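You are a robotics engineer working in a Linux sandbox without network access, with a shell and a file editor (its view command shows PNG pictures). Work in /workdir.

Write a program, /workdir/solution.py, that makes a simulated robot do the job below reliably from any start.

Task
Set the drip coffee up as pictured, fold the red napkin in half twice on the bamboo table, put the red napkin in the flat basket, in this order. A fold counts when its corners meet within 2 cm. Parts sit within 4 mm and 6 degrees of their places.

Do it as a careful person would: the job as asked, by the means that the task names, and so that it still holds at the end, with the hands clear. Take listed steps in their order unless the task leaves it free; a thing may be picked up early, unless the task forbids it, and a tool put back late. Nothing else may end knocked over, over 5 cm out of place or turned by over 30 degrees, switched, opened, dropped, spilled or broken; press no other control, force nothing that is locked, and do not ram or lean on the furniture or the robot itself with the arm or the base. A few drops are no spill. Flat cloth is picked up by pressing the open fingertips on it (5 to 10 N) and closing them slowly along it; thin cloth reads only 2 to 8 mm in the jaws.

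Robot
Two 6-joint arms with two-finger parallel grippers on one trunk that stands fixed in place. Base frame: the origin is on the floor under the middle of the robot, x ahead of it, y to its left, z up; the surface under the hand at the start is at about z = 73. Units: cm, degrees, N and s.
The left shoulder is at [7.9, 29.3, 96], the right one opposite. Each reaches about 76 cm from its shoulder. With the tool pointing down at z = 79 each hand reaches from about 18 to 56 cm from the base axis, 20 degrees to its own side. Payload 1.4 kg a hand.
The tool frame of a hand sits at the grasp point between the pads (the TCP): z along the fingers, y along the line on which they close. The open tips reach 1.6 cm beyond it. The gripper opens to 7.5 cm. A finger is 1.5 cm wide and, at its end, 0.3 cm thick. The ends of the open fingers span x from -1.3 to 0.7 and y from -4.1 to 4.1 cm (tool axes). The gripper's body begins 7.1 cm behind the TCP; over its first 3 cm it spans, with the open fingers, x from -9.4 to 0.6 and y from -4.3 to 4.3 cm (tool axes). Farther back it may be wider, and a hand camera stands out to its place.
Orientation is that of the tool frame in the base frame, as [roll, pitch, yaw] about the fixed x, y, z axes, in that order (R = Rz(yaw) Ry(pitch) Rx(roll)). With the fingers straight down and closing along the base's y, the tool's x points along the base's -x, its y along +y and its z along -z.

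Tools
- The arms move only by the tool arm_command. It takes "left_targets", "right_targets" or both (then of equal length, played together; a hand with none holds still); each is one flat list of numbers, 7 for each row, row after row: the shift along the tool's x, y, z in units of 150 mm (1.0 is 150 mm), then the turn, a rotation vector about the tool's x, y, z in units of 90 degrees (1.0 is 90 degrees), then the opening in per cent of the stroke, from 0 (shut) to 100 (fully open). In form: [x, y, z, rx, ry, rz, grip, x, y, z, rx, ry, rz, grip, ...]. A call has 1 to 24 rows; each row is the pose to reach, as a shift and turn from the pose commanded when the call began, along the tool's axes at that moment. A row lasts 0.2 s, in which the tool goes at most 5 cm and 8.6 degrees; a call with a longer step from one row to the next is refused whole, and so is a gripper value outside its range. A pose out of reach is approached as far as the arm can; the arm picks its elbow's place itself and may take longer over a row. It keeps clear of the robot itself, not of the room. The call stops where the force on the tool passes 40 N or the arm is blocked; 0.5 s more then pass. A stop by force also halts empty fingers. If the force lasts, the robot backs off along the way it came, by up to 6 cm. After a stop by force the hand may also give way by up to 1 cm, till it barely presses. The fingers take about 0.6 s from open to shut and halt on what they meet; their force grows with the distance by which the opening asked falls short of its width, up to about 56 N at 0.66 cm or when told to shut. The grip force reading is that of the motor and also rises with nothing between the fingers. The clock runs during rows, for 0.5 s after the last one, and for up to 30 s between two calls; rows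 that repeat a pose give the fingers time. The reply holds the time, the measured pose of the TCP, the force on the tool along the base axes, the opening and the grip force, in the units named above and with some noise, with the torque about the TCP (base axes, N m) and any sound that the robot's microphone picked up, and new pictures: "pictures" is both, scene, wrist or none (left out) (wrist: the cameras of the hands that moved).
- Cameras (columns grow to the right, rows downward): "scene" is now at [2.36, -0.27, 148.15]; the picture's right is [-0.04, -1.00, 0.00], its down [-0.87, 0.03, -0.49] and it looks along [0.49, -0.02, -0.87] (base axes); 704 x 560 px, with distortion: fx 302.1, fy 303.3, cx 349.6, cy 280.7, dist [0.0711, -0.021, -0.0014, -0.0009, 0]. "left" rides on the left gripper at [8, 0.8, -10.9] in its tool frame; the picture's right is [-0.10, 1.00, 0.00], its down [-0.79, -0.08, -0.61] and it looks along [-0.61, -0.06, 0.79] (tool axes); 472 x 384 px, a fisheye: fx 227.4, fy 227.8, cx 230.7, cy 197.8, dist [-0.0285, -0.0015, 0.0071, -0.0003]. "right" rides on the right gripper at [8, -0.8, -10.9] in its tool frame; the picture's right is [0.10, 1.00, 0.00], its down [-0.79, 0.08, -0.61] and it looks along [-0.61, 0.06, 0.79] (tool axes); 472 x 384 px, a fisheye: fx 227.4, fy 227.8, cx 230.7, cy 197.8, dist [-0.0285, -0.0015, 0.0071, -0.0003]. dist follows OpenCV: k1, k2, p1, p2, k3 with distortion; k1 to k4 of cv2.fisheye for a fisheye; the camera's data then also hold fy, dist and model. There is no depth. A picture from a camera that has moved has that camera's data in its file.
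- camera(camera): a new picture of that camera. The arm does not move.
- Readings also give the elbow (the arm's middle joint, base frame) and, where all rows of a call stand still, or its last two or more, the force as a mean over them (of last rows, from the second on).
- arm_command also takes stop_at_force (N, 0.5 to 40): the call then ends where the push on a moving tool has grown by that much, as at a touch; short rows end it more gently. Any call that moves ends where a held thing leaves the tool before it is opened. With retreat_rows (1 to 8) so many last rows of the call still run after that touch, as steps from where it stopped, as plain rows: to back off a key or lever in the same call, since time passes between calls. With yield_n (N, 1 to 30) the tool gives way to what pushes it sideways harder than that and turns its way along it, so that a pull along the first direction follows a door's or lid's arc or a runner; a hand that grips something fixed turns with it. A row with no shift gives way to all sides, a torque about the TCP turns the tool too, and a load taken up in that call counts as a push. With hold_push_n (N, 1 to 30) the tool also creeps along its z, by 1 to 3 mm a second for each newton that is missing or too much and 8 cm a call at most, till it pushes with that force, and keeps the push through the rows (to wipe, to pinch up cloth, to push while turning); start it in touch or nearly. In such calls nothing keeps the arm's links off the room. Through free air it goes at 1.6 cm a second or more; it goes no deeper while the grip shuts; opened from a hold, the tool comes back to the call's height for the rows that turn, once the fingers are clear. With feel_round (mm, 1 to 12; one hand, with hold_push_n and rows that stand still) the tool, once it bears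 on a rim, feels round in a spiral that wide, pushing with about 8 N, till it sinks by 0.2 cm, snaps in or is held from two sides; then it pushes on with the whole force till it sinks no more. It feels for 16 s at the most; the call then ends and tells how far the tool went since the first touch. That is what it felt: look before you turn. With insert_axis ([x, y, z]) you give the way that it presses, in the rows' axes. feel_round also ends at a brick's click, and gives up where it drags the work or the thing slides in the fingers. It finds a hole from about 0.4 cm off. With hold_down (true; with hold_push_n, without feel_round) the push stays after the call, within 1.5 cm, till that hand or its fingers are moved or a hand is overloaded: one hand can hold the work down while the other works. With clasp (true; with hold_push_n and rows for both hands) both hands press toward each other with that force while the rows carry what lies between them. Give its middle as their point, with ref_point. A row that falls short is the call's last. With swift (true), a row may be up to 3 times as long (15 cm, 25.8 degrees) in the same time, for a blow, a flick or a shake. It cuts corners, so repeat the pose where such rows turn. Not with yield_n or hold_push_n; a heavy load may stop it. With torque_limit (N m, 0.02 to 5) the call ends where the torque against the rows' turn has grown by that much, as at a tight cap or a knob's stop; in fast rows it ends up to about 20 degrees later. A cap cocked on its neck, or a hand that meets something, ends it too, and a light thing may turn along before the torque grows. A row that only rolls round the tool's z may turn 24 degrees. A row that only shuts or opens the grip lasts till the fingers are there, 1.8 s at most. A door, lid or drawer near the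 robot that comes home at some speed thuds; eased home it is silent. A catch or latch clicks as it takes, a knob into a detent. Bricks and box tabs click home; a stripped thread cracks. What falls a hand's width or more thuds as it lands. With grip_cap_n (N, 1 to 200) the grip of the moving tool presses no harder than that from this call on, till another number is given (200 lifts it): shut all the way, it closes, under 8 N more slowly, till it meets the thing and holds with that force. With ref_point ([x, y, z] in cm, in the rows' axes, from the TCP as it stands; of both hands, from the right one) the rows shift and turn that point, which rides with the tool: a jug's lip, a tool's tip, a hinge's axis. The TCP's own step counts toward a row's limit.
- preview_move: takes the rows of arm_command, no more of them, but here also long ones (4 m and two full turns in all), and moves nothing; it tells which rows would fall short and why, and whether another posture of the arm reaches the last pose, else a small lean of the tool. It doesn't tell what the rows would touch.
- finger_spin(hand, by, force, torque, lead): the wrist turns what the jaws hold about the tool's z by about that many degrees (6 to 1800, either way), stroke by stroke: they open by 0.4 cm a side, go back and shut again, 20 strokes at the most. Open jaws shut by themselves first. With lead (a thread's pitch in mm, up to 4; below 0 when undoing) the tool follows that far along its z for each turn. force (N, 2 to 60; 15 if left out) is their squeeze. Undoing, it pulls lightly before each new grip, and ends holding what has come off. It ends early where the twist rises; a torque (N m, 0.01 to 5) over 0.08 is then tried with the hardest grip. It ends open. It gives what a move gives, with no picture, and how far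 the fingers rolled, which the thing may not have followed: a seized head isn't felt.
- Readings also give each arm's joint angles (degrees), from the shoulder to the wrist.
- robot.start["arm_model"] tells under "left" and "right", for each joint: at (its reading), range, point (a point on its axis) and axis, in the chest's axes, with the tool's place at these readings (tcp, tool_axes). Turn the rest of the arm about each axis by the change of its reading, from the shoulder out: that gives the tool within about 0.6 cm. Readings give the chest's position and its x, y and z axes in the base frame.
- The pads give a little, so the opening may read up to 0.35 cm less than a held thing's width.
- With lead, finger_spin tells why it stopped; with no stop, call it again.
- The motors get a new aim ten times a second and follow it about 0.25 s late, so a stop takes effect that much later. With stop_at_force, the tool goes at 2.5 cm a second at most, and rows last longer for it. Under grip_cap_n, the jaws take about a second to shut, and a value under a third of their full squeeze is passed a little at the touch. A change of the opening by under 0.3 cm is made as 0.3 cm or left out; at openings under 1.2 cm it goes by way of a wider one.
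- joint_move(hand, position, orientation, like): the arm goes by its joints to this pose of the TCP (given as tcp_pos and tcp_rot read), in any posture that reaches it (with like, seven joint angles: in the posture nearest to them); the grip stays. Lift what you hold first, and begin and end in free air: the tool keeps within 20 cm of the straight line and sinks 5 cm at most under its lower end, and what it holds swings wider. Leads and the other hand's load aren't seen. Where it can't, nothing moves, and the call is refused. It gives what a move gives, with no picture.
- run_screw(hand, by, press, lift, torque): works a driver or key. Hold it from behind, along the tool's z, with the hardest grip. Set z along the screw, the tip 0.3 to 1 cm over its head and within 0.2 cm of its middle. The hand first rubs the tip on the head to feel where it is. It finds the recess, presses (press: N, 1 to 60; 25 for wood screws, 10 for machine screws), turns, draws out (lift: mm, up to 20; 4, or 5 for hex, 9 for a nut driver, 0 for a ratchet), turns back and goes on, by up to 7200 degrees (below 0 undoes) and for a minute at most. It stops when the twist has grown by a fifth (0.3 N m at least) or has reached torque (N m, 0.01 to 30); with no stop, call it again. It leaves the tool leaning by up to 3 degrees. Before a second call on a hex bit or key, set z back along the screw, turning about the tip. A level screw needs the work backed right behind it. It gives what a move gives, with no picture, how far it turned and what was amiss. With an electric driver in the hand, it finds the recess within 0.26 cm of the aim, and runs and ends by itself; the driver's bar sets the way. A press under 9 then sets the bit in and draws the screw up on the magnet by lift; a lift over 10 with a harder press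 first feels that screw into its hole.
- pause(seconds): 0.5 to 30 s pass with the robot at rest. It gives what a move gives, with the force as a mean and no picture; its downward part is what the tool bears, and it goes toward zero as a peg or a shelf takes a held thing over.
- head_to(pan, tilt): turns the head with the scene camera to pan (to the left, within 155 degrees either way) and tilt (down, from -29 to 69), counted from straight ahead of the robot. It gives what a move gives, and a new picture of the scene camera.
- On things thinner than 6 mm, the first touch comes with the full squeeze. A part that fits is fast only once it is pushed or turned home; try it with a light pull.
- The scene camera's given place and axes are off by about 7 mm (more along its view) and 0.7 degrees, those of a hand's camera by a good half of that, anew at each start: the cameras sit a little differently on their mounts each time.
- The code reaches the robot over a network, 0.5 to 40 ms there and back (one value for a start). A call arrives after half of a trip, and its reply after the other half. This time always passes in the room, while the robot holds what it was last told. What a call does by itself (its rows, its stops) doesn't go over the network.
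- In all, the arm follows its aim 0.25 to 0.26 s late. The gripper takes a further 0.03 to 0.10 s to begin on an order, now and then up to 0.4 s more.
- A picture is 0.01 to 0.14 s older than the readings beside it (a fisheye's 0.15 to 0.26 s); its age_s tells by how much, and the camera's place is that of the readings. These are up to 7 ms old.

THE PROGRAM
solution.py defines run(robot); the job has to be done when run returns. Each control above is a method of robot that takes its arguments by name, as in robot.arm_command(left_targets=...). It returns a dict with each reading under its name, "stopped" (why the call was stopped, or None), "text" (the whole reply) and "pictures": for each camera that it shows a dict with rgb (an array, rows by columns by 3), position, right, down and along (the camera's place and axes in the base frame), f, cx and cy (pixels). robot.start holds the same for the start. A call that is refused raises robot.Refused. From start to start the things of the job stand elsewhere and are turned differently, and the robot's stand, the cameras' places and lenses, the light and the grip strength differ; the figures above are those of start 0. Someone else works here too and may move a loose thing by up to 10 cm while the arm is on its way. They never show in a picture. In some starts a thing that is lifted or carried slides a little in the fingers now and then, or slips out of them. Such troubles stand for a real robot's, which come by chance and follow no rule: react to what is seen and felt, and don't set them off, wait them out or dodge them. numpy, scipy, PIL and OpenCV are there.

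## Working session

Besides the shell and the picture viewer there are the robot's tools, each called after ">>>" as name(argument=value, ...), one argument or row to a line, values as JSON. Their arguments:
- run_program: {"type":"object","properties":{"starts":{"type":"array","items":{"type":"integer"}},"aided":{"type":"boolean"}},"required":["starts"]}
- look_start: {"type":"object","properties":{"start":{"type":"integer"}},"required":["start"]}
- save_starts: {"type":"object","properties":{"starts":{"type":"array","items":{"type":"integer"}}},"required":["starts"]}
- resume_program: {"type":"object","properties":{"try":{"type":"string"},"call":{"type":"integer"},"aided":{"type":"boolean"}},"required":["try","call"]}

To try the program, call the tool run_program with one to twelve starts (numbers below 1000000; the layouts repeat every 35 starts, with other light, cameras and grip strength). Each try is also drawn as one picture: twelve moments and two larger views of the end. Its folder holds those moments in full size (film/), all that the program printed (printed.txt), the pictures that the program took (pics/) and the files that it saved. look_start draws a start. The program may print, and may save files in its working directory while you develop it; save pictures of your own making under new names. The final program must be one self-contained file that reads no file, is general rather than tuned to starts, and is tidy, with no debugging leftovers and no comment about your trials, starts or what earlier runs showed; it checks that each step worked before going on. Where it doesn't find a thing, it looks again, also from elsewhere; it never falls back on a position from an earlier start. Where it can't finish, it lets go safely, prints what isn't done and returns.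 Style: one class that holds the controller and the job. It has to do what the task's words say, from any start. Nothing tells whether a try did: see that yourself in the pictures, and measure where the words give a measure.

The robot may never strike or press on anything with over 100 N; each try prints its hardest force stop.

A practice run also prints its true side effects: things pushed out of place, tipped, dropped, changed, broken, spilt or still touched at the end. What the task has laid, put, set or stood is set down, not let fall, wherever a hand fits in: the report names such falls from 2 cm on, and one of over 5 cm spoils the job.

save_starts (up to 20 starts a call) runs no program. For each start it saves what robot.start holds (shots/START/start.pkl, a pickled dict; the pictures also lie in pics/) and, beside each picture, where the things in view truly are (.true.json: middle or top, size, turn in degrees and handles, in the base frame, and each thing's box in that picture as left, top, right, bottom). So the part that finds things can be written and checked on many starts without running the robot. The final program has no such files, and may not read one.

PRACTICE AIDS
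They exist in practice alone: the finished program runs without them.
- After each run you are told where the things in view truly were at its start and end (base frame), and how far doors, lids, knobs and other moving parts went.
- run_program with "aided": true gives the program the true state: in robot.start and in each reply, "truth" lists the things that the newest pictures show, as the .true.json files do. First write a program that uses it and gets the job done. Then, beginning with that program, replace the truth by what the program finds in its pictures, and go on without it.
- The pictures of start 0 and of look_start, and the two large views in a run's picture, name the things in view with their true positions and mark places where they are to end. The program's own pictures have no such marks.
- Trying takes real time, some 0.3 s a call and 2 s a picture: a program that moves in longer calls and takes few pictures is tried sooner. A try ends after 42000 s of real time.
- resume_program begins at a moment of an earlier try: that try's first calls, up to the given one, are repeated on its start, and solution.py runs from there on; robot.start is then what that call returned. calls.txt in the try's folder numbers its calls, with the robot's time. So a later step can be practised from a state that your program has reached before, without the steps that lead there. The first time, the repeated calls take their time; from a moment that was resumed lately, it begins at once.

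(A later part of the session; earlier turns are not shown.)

```bash
cd /workdir && wc -l src/*.py && cat src/70_napkin.py
```

```text
  158 src/10_geom.py
   77 src/20_shapes.py
  232 src/30_vision.py
   88 src/35_search.py
  154 src/40_plan.py
   85 src/45_cloth.py
  336 src/50_class.py
  116 src/60_coffee.py
  262 src/70_napkin.py
   35 src/80_run.py
 1543 total

    # ------------------------------------------------------------ the napkin

    def find_napkin(self):
        """Finds the napkin's corners and the table's edge in the last picture of the scene."""
        picture, eye = self.pictures['scene'], self.eye('scene')
        spots = cloth_spots(picture, eye)
        if len(spots) * PITCH ** 2 < 100:
            raise RuntimeError('not found: napkin')
        self.corners, frame = cloth_corners(spots)
        self.edge = table_edge(picture, eye, frame[1, 3])
        return spots

    def find_open_napkin(self):
        spots = self.find_napkin()
        for quarter in range(4):
            yaw = heading(self.corners[2:].sum(0) - self.corners[:2].sum(0)) + 90 * quarter
            self.put('napkin', shift(*spots[:, :2].mean(0), TABLE) @ turn(2, yaw), [0.5, 0.5, 0.02, 0.1, 0.1, 2])
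            if self.see('scene', 'napkin'):
                self.corners = np.roll(carry(self.pose('napkin'), CORNERS), quarter, 0)
                return
        del self.anchor['napkin']

    def spot_corner(self, hand, frame, side, within):
        """The shift that puts a frame on a corner in a hand's last picture, or None. The cloth lies toward x and side."""
        picture, eye = self.pictures[hand], self.eye(hand)
        spots = carry(invert(frame), cloth_spots(picture, eye))[:, :2] * [1, side]
        spots = spots[(abs(spots - 1.5) < within + 2).all(1)]
        if len(spots) < 40:
            return None
        corner = spots[np.argmin(spots.sum(1))]
        for axis in (0, 1):
            along = spots[abs(spots[:, 1 - axis] - corner[1 - axis] - 1.3) < 0.7]
            corner[axis] = np.quantile(along[:, axis], 0.02) if len(along) else corner[axis]
        found = frame @ shift(corner[0], side * corner[1])
        around = carry(invert(eye) @ found, [0.7 * turn(2, angle)[:3, 0] for angle in range(0, 360, 45)])
        if abs(corner).max() < within and sample(picture['clear'], project(picture, around)).min() > 0.9:
            return (found - frame)[:3, 3]
        return None

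    def track(self, frames, doubts, side):
        """Corrects the hands' frames on two corners; a corner not yet seen moves with the other."""
        steps = {hand: self.spot_corner(hand, frames[hand], side * SIDE[hand], doubt) for hand, doubt in doubts.items()}
        for (hand, step), other in zip(steps.items(), reversed(steps.values())):
            if step is not None:
                frames[hand], doubts[hand] = shift(*step) @ frames[hand], max(doubts[hand] / 2, 1.5)
            elif other is not None and doubts[hand] > 3:
                frames[hand] = shift(*other) @ frames[hand]

    def lead(self, *aims, level=(), **options):
        """Moves the hands' fingertips through spots, each hand tilted as its reach and the other hand ask."""
        ways = {hand: [] for hand in aims[0]}
        for aim in aims:
            tools, tilts, _ = ease(aim, self.poses(), self.tilts, level, self.tools())
            self.tilts.update(tilts)
            for hand, way in ways.items():
                way.append(self.reading_for(hand, tools[hand]))
        if not self.glide(ways, **options):
            raise RuntimeError('the arms did not get to where they were sent')
        return tools

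    def press(self, ways, gap):
        """Presses open fingers on the table and rolls each hand until both bear, the one toward its way the more."""
        rolls, steps = dict.fromkeys(ways, 0.0), dict.fromkeys(ways, 1.2)
        for tries in range(V['levels']):
            rows = {}
            for hand, roll in rolls.items():
                tips = shift(*carry(self.aim[hand], TIPS)) @ turn(2, heading(ways[hand]))
                rows[hand] = [(tips @ turn(1, roll) @ invert(tips) @ self.aim[hand], gap)] * (5 if tries else 10)
            self.play(rows, hold_push_n=V['force'])
            for hand, before in rolls.items():
                miss = V['share'] - self.lever(hand, ways[hand]) / (gap / 2)
                steps[hand] *= 0.6 if miss * before < 0 else 1
                rolls[hand] = np.sign(miss) * steps[hand] * (abs(miss) > 0.5)
            self.levelled(ways, gap, rolls)
            if not any(rolls.values()):
                break

    def lever(self, hand, way):
        """How far toward way from the middle of the fingertips the table bears on them."""
        push = np.array(self.reading[hand + '_force'])
        moment = 100 * np.array(self.reading[hand + '_moment']) - np.cross(self.tool(hand)[:3, :3] @ TIPS, push)
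        return moment @ np.cross(way, [0, 0, 1]) / max(push[2], 3)

    def levelled(self, *args):
        pass

    def pinch(self, frames, doubts, facings, gap, deep, layers, upright=10):
        """Gathers cloth between the fingers and lifts it a little. Returns where the inner fingers hold it.

        Each hand has a frame with x into the cloth, and a spot deep in that frame.
        """
        def aim(hand):
            return carry(frames[hand], [deep[hand][0] - gap / 2, deep[hand][1], 0]), heading(frames[hand][:2, 0]) + 90 * facings[hand]

        def over(hand, z):
            (spot, yaw), (swing, lean, _) = aim(hand), self.tilts[hand]
            back = z * np.tan(np.radians(lean)) + 0.012 * lean
            return tips_pose(spot + carry(turn(2, yaw + swing), [-back, 0, z]), yaw + swing, lean, -(1 + 0.8 * layers) * facings[hand])

        height = 0.5 * layers - 0.3
        self.tilts.update(ease({hand: aim(hand) for hand in frames}, self.poses(), None, frames, self.tools(), gap, upright)[1])
        for hand in frames:
            self.travel(hand, over(hand, 9), gap=gap, look=True)
        for z in (height + 4, height + 1):
            self.track(frames, doubts, 1)
            self.glide({hand: [self.reading_for(hand, over(hand, z))] for hand in frames}, speed=2.0, look=True)
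        self.anchor.pop('napkin', None)
        self.track(frames, doubts, 1)
        for hand, _ in itertools.product(frames, range(2)):
            if norm((over(hand, height + 0.7) - self.tool(hand))[:2, 3]) > 0.2:
                self.nudge(hand, over(hand, height + 0.7))
        held = {hand: deep[hand] + (carry(self.tool(hand), TIPS) - carry(over(hand, height + 0.7), TIPS)) @ frame[:3, :2]
                for hand, frame in frames.items()}
        self.press({hand: frame[:3, 0] for hand, frame in frames.items()}, gap)
        self.pressed(frames, held, deep)
        for _ in range(4):
            gaps = {hand: self.reading[hand + '_finger_gap'] for hand in frames}
            shares = [*np.linspace(0, 1, int(max(gaps.values()) / 0.35) + 2)[1:], 1, 1]
            if self.play({hand: [(shift(*frames[hand][:3, 0] * gaps[hand] * share * V['follow']) @ self.aim[hand], gaps[hand] * (1 - share))
                                 for share in shares] for hand in frames},
                         look=True, hold_push_n=V['force']):
                break
        self.rise(frames, 3)
        if min(self.reading[hand + '_finger_gap'] for hand in frames) < 0.07:
            raise RuntimeError('the fingers did not catch the napkin')
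        return held

    def pressed(self, *args):
        self.play({hand: [(self.aim[hand], self.gap[hand])] for hand in args[0]}, look=True, hold_push_n=V['force'])

    def near_corners(self):
        """A frame in the middle of the near side with x along the napkin, and like frames on that side's ends."""
        yaw = heading(self.corners[2:].sum(0) - self.corners[:2].sum(0))
        return flat_frame(self.corners[:2].mean(0), yaw), {hand: flat_frame(corner, yaw) for hand, corner in zip(SIDE, self.corners)}

    def align(self, tools):
        for (hand, goal), _ in itertools.product(tools.items(), range(2)):
            if abs(goal - self.tool(hand))[:3, 3].max() > 0.25:
                self.nudge(hand, goal)

    def open_toward(self, hands, way, opening):
        """Opens the fingers that lie toward a way, while the others stay."""
        self.play({hand: [(shift(*way * gap / 2) @ self.aim[hand], gap) for gap in [*np.linspace(0, opening, 5)[1:], opening]]
                   for hand in hands}, look=True)

    def stroke(self, hands, way, opening):
        """Presses shut fingers on the cloth and opens them: one stays, and the other strokes along way."""
        self.play({hand: [(self.aim[hand], 0)] * 10 for hand in hands}, look=True, hold_push_n=V['force2'])
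        gaps = [*np.arange(0.4, opening, 0.4), opening, opening]
        self.play({hand: [(shift(*way * gap / 2) @ self.aim[hand], gap) for gap in gaps] for hand in hands},
                  look=True, hold_push_n=V['force2'])
        self.rise(hands, 4, opening)

    def rise(self, hands, height, gap=0):
        self.glide({hand: [shift(z=height) @ self.aim[hand]] for hand in hands}, gap=gap, speed=1.5, look=True)
        for hand in hands:
            self.settle(hand)

    def smooth(self, hand, corner, facing):
        """Strokes a curled hem flat toward a corner, a frame with x into the cloth."""
        spot, yaw = carry(corner, [V['behind'], SIDE[hand] * -V['inset4'], 0]), heading(corner[:2, 0]) - 90 * facing
        swing, lean, _ = ease({hand: (spot, yaw)}, self.poses(), None, [hand], self.tools(), upright=V['lean4'])[1][hand]
        poses = [tips_pose(spot + carry(turn(2, yaw + swing), [-z * np.tan(np.radians(lean)), 0, z]), yaw + swing, lean, -V['roll4'] * facing)
                 for z in (6, 2.2)]
        self.go(hand, poses[0], gap=0, speed=2.0)
        self.go(hand, poses[1], speed=1.5, look=True)
        self.align({hand: poses[1]})
        self.stroke([hand], -corner[:3, 0], V['behind'] + V['past'])

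    def first_fold(self):
        """Lifts the napkin by its near corners, lays its lower half down and the upper half back on it."""
        def aims(frame, x, z):
            return line_aims(frame, x, z, width, facings)

        def over(x, z):
            return {hand: (carry(frame, [V['hold1'] + x, held[hand][1] + V['bias1'][hand == 'right'], z]), heading(site[:2, 0]) + 90) for hand, frame in ends.items()}

        self.survey()
        self.find_open_napkin()
        self.tilts = {}
        facings, site = {'left': 1, 'right': 1}, strip_site(self.poses(), self.edge)
        start, frames = self.near_corners()
        held = self.pinch(frames, dict.fromkeys(SIDE, 4), facings, V['gap1'],
                          {hand: (V['deep1'], SIDE[hand] * inset) for hand, inset in zip(SIDE, V['inset1'])}, 1)
        width, hang = norm(self.corners[0] - self.corners[1]) + held['left'][1] - held['right'][1], SQUARE - V['hold1']
        self.lead(aims(start, 4, 6), aims(start, 7, 17), aims(start, 9, hang + 2), speed=2.0, look=True)
        self.lead(*(aims(blend(start @ shift(9), site @ shift(-2), share), 0, hang + 2) for share in (0.25, 0.5, 0.75, 1)), speed=2.0, look=True)
        self.lead(aims(site, 3.5, hang - 3), aims(site, 10, hang - 10), aims(site, 17, hang - 17), speed=1.5, look=True)
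        ends = {hand: site @ shift(y=-SIDE[hand] * SQUARE / 2) for hand in SIDE}
        doubts = dict.fromkeys(SIDE, 6)
        for x, z in ((8, 8.5), (2, 5), (0, V['low1'])):
            self.track(ends, doubts, 1)
            tools = self.lead(over(x, z), level=SIDE if z < 5 else (), speed=1.5, look=True)
        self.align(tools)
        self.open_toward(SIDE, -site[:3, 0] * V['fore1'] + [0, 0, V['lift1']], V['open1'])
        if V['comb1']:
            self.lead(over(-1, 5), level=SIDE)
            self.glide({hand: [self.aim[hand]] for hand in SIDE}, gap=0, rest=2)
            self.lead(over(V['comb1'], 1.6), level=SIDE, speed=1.5, look=True)
            self.stroke(SIDE, -site[:3, 0], V['comb1'] + 3.3)
        self.retire(over(-1.5, 8))

    def second_fold(self):
        """Lifts the strip's near end over to its far end, and smooths the pinched hem down."""
        def over(x, z, hands=SIDE):
            return {hand: (carry(ends[hand], [held[hand][0] - x, -held[hand][1] + SIDE[hand] * V['out2'][hand == 'right'], z]),
                           heading(start[:2, 0]) + 90 * facings[hand]) for hand in hands}

        self.survey()
        self.find_napkin()
        facings, held = {'left': -1, 'right': 1}, {}
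        start, frames = self.near_corners()
        for hand, inset in zip(SIDE, V['inset2']):
            held |= self.pinch({hand: frames[hand]}, {hand: 5}, facings, V['gap2'], {hand: (V['deep2'], SIDE[hand] * inset)}, 2, V['up2'])
            if hand == 'left':
                spot = np.append(carry(self.tool(hand), TIPS)[:2], TABLE + V['wait2'])
                self.go(hand, tips_pose(spot, heading(start[:2, 0]) - 90, V['lean2']), speed=2.0)
        back = max(self.corners[2:, 0].mean() - max(V['far'], self.edge + 18), 0)
        ends = {hand: flat_frame(corner - back * start[:3, 0], heading(start[:2, 0]) + 180) for hand, corner in zip(SIDE, self.corners[:1:-1])}
        self.lead(over(-20.5, 6), over(-17.5, 10), over(-11, 11), speed=1.5, look=True)
        doubts = dict.fromkeys(SIDE, 7)
        for x, z in ((-6, 8), (-2.5, 4.5), (V['over2'], V['low2'] + 1)):
            self.track(ends, doubts, -1)
            self.lead(over(x, z), speed=1.5, look=True)
        for hand in ('right', 'left'):
            self.align(self.lead(over(V['over2'], V['low2'], [hand]), speed=1.5, look=True))
            self.open_toward([hand], start[:3, 0] * V['fore2'], V['open2'])
            if hand == 'right':
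                self.retire(over(0, 7, [hand]))
        self.lead(over(0, 6, ['left']), speed=2.0, look=True)
        for hand in V['smooth']:
            if hand == 'right':
                self.lead(over(-2, 8, [hand]))
            self.smooth(hand, ends[hand], facings[hand])
            self.retire(over(0, 7, [hand]))

    def retire(self, aims):
        """Takes hands up off the cloth, and then toward their own sides."""
        self.lead(aims, speed=2.0, look=True)
        self.lead({hand: (spot + [0.3 * (35 - spot[0]), -13 * SIDE[hand], 8], 0.6 * yaw) for hand, (spot, yaw) in aims.items()})

    def stow(self):
        """Draws the folded napkin by its first fold over the table and the rim into the basket."""
        def aim(frame, z):
            return {'right': (carry(frame, [0, 0, z]), heading(frame[:2, 0]) - 90)}

        self.survey()
        self.find_napkin()
        basket = self.pose('basket')
        basket = flat_frame(basket[:3, 3], (heading(basket[:2, 0]) + 45) % 90 + 45)
        start = side_frame(*self.corners[1:3]) @ shift(y=V['off3'])
        held = self.pinch({'right': start}, {}, {'right': -1}, V['gap3'], {'right': (V['deep3'], 0)}, 4)['right'][0]
        start, end = start @ shift(held), basket @ shift(held - 8.6, V['off3'])
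        server = self.pose('server')[:3, 3]
        gate = flat_frame([min(end[0, 3], server[0] - 17), server[1] - 6], 90)
        self.lead(aim(flat_frame([gate[0, 3], start[1, 3] - 8], 85), V['z3']), aim(gate, V['z3']), speed=V['speed3'], look=True)
        self.lead(aim(shift(0.25 * (end - gate)[0, 3]) @ end @ shift(V['z3'] * 0.7), V['z3'] + 1), speed=V['speed3'], look=True)
        self.lead(aim(end @ shift(1), 5), speed=1.5, look=True)
        self.lead(aim(end, 1.8), level=['right'], speed=1.0, look=True)
        self.open_toward(['right'], -end[:3, 0] * 0.6, 3.0)
        self.lead(aim(end, 9), speed=1.5, look=True)
```

```bash
cd /workdir && cat src/45_cloth.py src/80_run.py tmp/x2.py tmp/vars.py tmp/dbg.py
```

```text
# ---------------------------------------------------------------- how the hands hold cloth

TIPS = np.array([0.2, 0, TIP])
SQUARE = 30.3
CHECK = SQUARE / 15


def tips_pose(spot, yaw, lean, roll=0.0):
    """The tool's pose with its fingertips at a spot; a roll tilts it sideways."""
    return shift(*spot) @ turn(2, yaw) @ turn(0, roll) @ turn(1, 180 - lean) @ shift(*-TIPS)


def strain(hand, pose, gap, poses):
    """What speaks against a pose: joint limits, reach and nearby things."""
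    q = joints(hand, pose)
    short = norm((links(hand, q)[-1] - pose)[:3, 3])
    room = clearance([pose], gap, poses, ('table', 'basket'))
    return max(6 - leeway(hand, pose), 0) ** 2 / 5 + 3 * short + 3 * max(1.5 - room, 0) ** 2


def ease(aims, poses, guesses=None, level=(), fixed=None, gap=0.0, upright=10):
    """For each hand's spot and yaw, the least swing, lean and roll that reach it with ease; and their cost.

    The hands in level keep both fingertips equally high. fixed holds the pose of a hand that stays.
    """
    def tool(hand, tilt):
        return tips_pose(aims[hand][0], aims[hand][1] + tilt[0], *tilt[1:])

    def own_cost(hand, tilt):
        weights = [1 / 15, 1 / 8, 0] if hand in level else [1 / 30, 1 / 40, 1 / 30]
        return np.sum(((tilt - [0, upright, 0]) * weights) ** 2) + strain(hand, tool(hand, tilt), gap, poses)

    def crowding(tilts):
        tools = {**(fixed or {}), **{hand: tool(hand, tilt) for hand, tilt in tilts.items()}}
        return 3 * max(margin - room_between(tools), 0) ** 2 if len(tools) > 1 else 0

    margin = 1.8 + 0.2 * max(np.ptp([spot for spot, _ in aims.values()], axis=0).max() - 14, 0)
    tilts = {hand: np.array((guesses or {}).get(hand, (0, upright, 0)), float) * [1, 1, hand not in level] for hand in aims}
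    costs = {hand: own_cost(hand, tilts[hand]) for hand in aims}
    crowd = crowding(tilts)
    for step in (12, 6, 3):
        for _ in range(6):
            before = sum(costs.values()) + crowd
            for hand, i, way in itertools.product(aims, range(3), (step, -step)):
                if i < 2 or hand not in level:
                    trial = {**tilts, hand: tilts[hand] + way * np.eye(3)[i]}
                    cost = own_cost(hand, trial[hand])
                    if cost < costs[hand] + crowd and cost + (jam := crowding(trial)) < costs[hand] + crowd:
                        tilts, costs[hand], crowd = trial, cost, jam
            if sum(costs.values()) + crowd > before - 1e-6:
                break
    return {hand: tool(hand, tilts[hand]) for hand in aims}, tilts, sum(costs.values()) + crowd


def flat_frame(point, yaw):
    return shift(*point[:2], TABLE) @ turn(2, yaw)


def side_frame(left, right):
    """The frame in the middle of a side with these ends, x pointing into the cloth."""
    return flat_frame((left + right) / 2, heading(left - right) - 90)


def line_aims(frame, x, z, width, facings):
    """Each hand's spot and yaw for holding the ends of a line, x ahead of its frame and z over it."""
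    return {hand: (carry(frame, [x, -SIDE[hand] * width / 2, z]), heading(frame[:2, 0]) + 90 * facing)
            for hand, facing in facings.items()}


def inward(corners, i):
    """The heading of the diagonal that leads from a corner into the cloth."""
    return heading(sum((other - corners[i]) / norm(other - corners[i]) for other in corners[[i - 1, i - 3]]))


def strip_site(poses, edge):
    """Where the first fold's open side is laid: a frame with x toward the fold, so that the strip points at the robot."""
    site = flat_frame([0, 0], V['theta'] - 90)
    area = np.array([[x, y, 0] for x in np.linspace(0, 19, 5) for y in np.linspace(-15, 15, 7)])
    site = shift(max(edge + V['margin'], 26) - carry(site, area)[:, 0].min(), poses['server'][1, 3] + 10) @ site
    while any(distance(np.column_stack([carry(site, area), np.full(len(area), 2.5)]), name, pose) < 0
              for name, pose in poses.items() if name in RINGS):
        site = shift(y=1) @ site
    return site

    def recover(self):
        """Lets go safely, takes the hands away and looks at everything again."""
        for hand in SIDE:
            if self.load(hand):
                self.put_back(hand)
            elif self.gap[hand] == 0:
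                self.fingers(hand, min(self.reading[hand + '_finger_gap'] + 1.5, STROKE))
        self.survey()

    def attempt(self, step, *arguments):
        """Does a step of the job, trying again after troubles."""
        for tries in range(6):
            try:
                if tries:
                    self.recover()
                return step(*arguments)
            except RuntimeError as trouble:
                print(trouble)
                last = trouble
        raise last

    def run(self):
        for hand in SIDE:
            self.see_fingers(hand, self.robot.start['pictures'][hand])
        self.attempt(self.survey)
        self.fixtures['card'] = shift(*self.pose('server')[:3, 3]) @ CARD
        for name in STACKING:
            self.attempt(self.place, name)
        for hand in SIDE:
            self.park(hand)


def run(robot):
    Job(robot).run()

import os
K=os.getcwd().split('start')[-1]
V=dict(levels=5,force=8,force2=6,share=.2,follow=.4,theta=12,margin=3,gap1=5,deep1=3.5,hold1=2.6,inset1=(1.4,1.2),bias1=(0,-.3),low1=2.0,open1=3,fore1=.6,lift1=0,comb1=0,up2=13,wait2=1.3,lean2=38,out2=(-.3,.3),gap2=5,deep2=3.3,inset2=(1.2,1.0),far=50,over2=0,low2=1.4,open2=3,fore2=.3,smooth=('left','right'),behind=5.8,past=.6,inset4=.3,lean4=4,roll4=2.5,off3=0,z3=6,speed3=1.5,deep3=4.6,gap3=6.2,coffee=1,stop=3)
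V.update(VARS.get(int(K.split('_')[0]),{}))
def tc(s): return np.array(s.truth['red napkin']['own_corners'])
_obs=Dbg.observe
def obs(s,c,p):
    r=_obs(s,c,p)
    if 'red napkin' in s.truth and hasattr(s,'corners'):
        C=tc(s);s.P('    NAP',s.nobs-1,c[0],*(C-[0,0,73]),s.truth['red napkin'].get('lies_open'))
    return r
Dbg.observe=obs
def spot(s,hand,frame,side,within):
    f=Job.spot_corner(s,hand,frame,side,within);s.P('    hem',hand[0],within,'from',frame[:2,3],'by',f);return f
Dbg.spot_corner=spot
def pressed(s,frames,held,deep):
    Job.pressed(s,frames)
    for h,f in frames.items():
        t=invert(f)@s.tool(h);s.P('@ pressed',h[0],'obs',s.nobs-1,'miss',held[h]-deep[h],'z %.2f'%carry(t,TIPS)[2],'roll %.1f'%(np.degrees(t[2,1])*np.sign(t[0,1])),s.tilts[h])
Dbg.pressed=pressed
Dbg.levelled=lambda s,w,g,r:s.P('@ level',*['%s %.2f F%.0f>%.1f'%(h[0],s.lever(h,w[h])/g*2,s.reading[h+'_force'][2],r[h]) for h in r])
def exp(s):
    s.P(VARS.get(int(K.split('_')[0])))
    if s.reading['clock']<1:
        for hand in SIDE: s.see_fingers(hand, s.robot.start['pictures'][hand])
        s.attempt(s.survey);s.fixtures['card'] = shift(*s.pose('server')[:3, 3]) @ CARD
    if s.reading['clock']<100 and V['coffee']:
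        for name in STACKING: s.attempt(s.place, name)
        for hand in SIDE: s.park(hand)
        s.P('COFFEE DONE at call',s.n);pickle.dump(s.state(),open('coffee.pkl','wb'))
    for step in (s.first_fold,s.second_fold,s.stow)[:V['stop']]: step()
    s.survey()
Dbg.run=exp
VARS={496:dict(),502:dict(deep2=3.0,gap2=5),513:dict(gap1=5.2,deep1=5.8),523:dict(roll4=1),499:dict(),506:dict(theta=25),531:dict(deep1=5.1,gap1=4.4,fore2=0),537:dict(force2=4,roll4=4)}


# ======== DEBUG WRAPPER (development only)
import pickle, time, sys, traceback, copy
np.set_printoptions(precision=2, suppress=True, linewidth=220)
NM = {'server': 'coffee server', 'basket': 'flat basket', 'phin': 'phin cup', 'tea': 'small tea cup', 'pot': 'milk pot', 'lid': 'phin lid', 'press': 'phin press', 'tumbler': 'small tumbler'}
_fit = fit_edges
SHARES = []
def fit_edges(*a):
    r = _fit(*a); SHARES.append(r[1]); return r
class Dbg(Job):
    def __init__(s, robot):
        s.f = open('out.txt', 'w'); s.pk = open('log.pkl', 'wb'); s.truth = {}; s.n = 0; s.nobs = 0; s.t0 = time.time()
        Job.__init__(s, robot); s.take_truth(robot.start)
    def P(s, *a): print(*a, file=s.f, flush=True)
    def take_truth(s, r):
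        for t in r.get('truth') or []: s.truth[t['name']] = t
    def where(s): return '>'.join(f.name for f in traceback.extract_stack() if f.name in Job.__dict__ and f.name not in ('run', 'note', 'play', 'glide', 'attempt', 'place', 'step', 'observe', 'go'))[-40:]
    def state(s): return copy.deepcopy({k: v for k, v in s.__dict__.items() if k not in ('robot', 'f', 'pk', 'pictures', 'reading')} | {'reading': {k: v for k, v in s.reading.items() if k not in ('pictures', 'text')}})
    def note(s, r):
        s.n += 1; s.take_truth(r); Job.note(s, r)
    def play(s, rows, look=False, **o):
        try: return Job.play(s, rows, look, **o)
        finally: s.report(rows)
    def report(s, rows):
        r = s.reading
        for h in rows:
            s.P('#%d t%.0f w%.0f' % (s.n, r['clock'], time.time() - s.t0), s.where(), h[0], len(rows[h]), s.tool(h)[:3, 3], 'lag', (s.read(h) - s.aim[h])[:3, 3], 'F', r[h + '_force'], 'gap', r[h + '_finger_gap'], r[h + '_finger_force'], (r['stopped'] or ''.join(str(v) for k, v in r.items() if 'out of reach' in k))[:90])
    def see(s, c, name):
        k = len(SHARES); r = Job.see(s, c, name)
        if SHARES[k:]: s.line += ' %s%s%s' % (name[:3], {True: ':', False: '!', None: '?'}[r], '/'.join('%d' % (100 * v) for v in SHARES[k:]))
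        return r
    def observe(s, c, p):
        pickle.dump(dict(i=s.nobs, n=s.n, where=s.where(), cam=c, pic={k: v for k, v in p.items() if k != 'rgb'}, png=cv2.imencode('.png', p['rgb'])[1], state=s.state()), s.pk); s.pk.flush()
        s.line = ''; r = Job.observe(s, c, p); extra = ''
        for name in STACKING:
            if name in s.anchor and name not in s.placed and all(n in s.anchor for n in supports(name)):
                d = s.pose(name)[:3, 3] - seat(name, s.poses())[:3, 3]; extra = ' | %s off %s tilt %.1f' % (name, d, s.off_seat(name)[2])
                sup = STACKING[name][0]
                if NM[name] in s.truth and NM[sup] in s.truth:
                    def mid(n): return carry(s.pose(n), [0, 0, {'server': .95}.get(n) or max(b[2] for b in BODIES[n]) / 2])
                    extra += ' ERR %s ttilt %s' % (mid(name) - mid(sup) - np.subtract(s.truth[NM[name]]['centre'], s.truth[NM[sup]]['centre']), s.truth[NM[name]].get('tilt'))
                break
        s.P('  obs%d' % s.nobs, c[0], s.line, extra); s.nobs += 1
        return r
def run(robot):
    j = Dbg(robot); import builtins
    def pr(*a, **k):
        if 'file' not in k: j.P('>>', *a)
        else: builtins.print(*a, **k)
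    globals()['print'] = pr
    try: j.run()
    except Exception:
        j.P(traceback.format_exc()); print(traceback.format_exc()[-100:])
    j.P('END', j.n, time.process_time())
```

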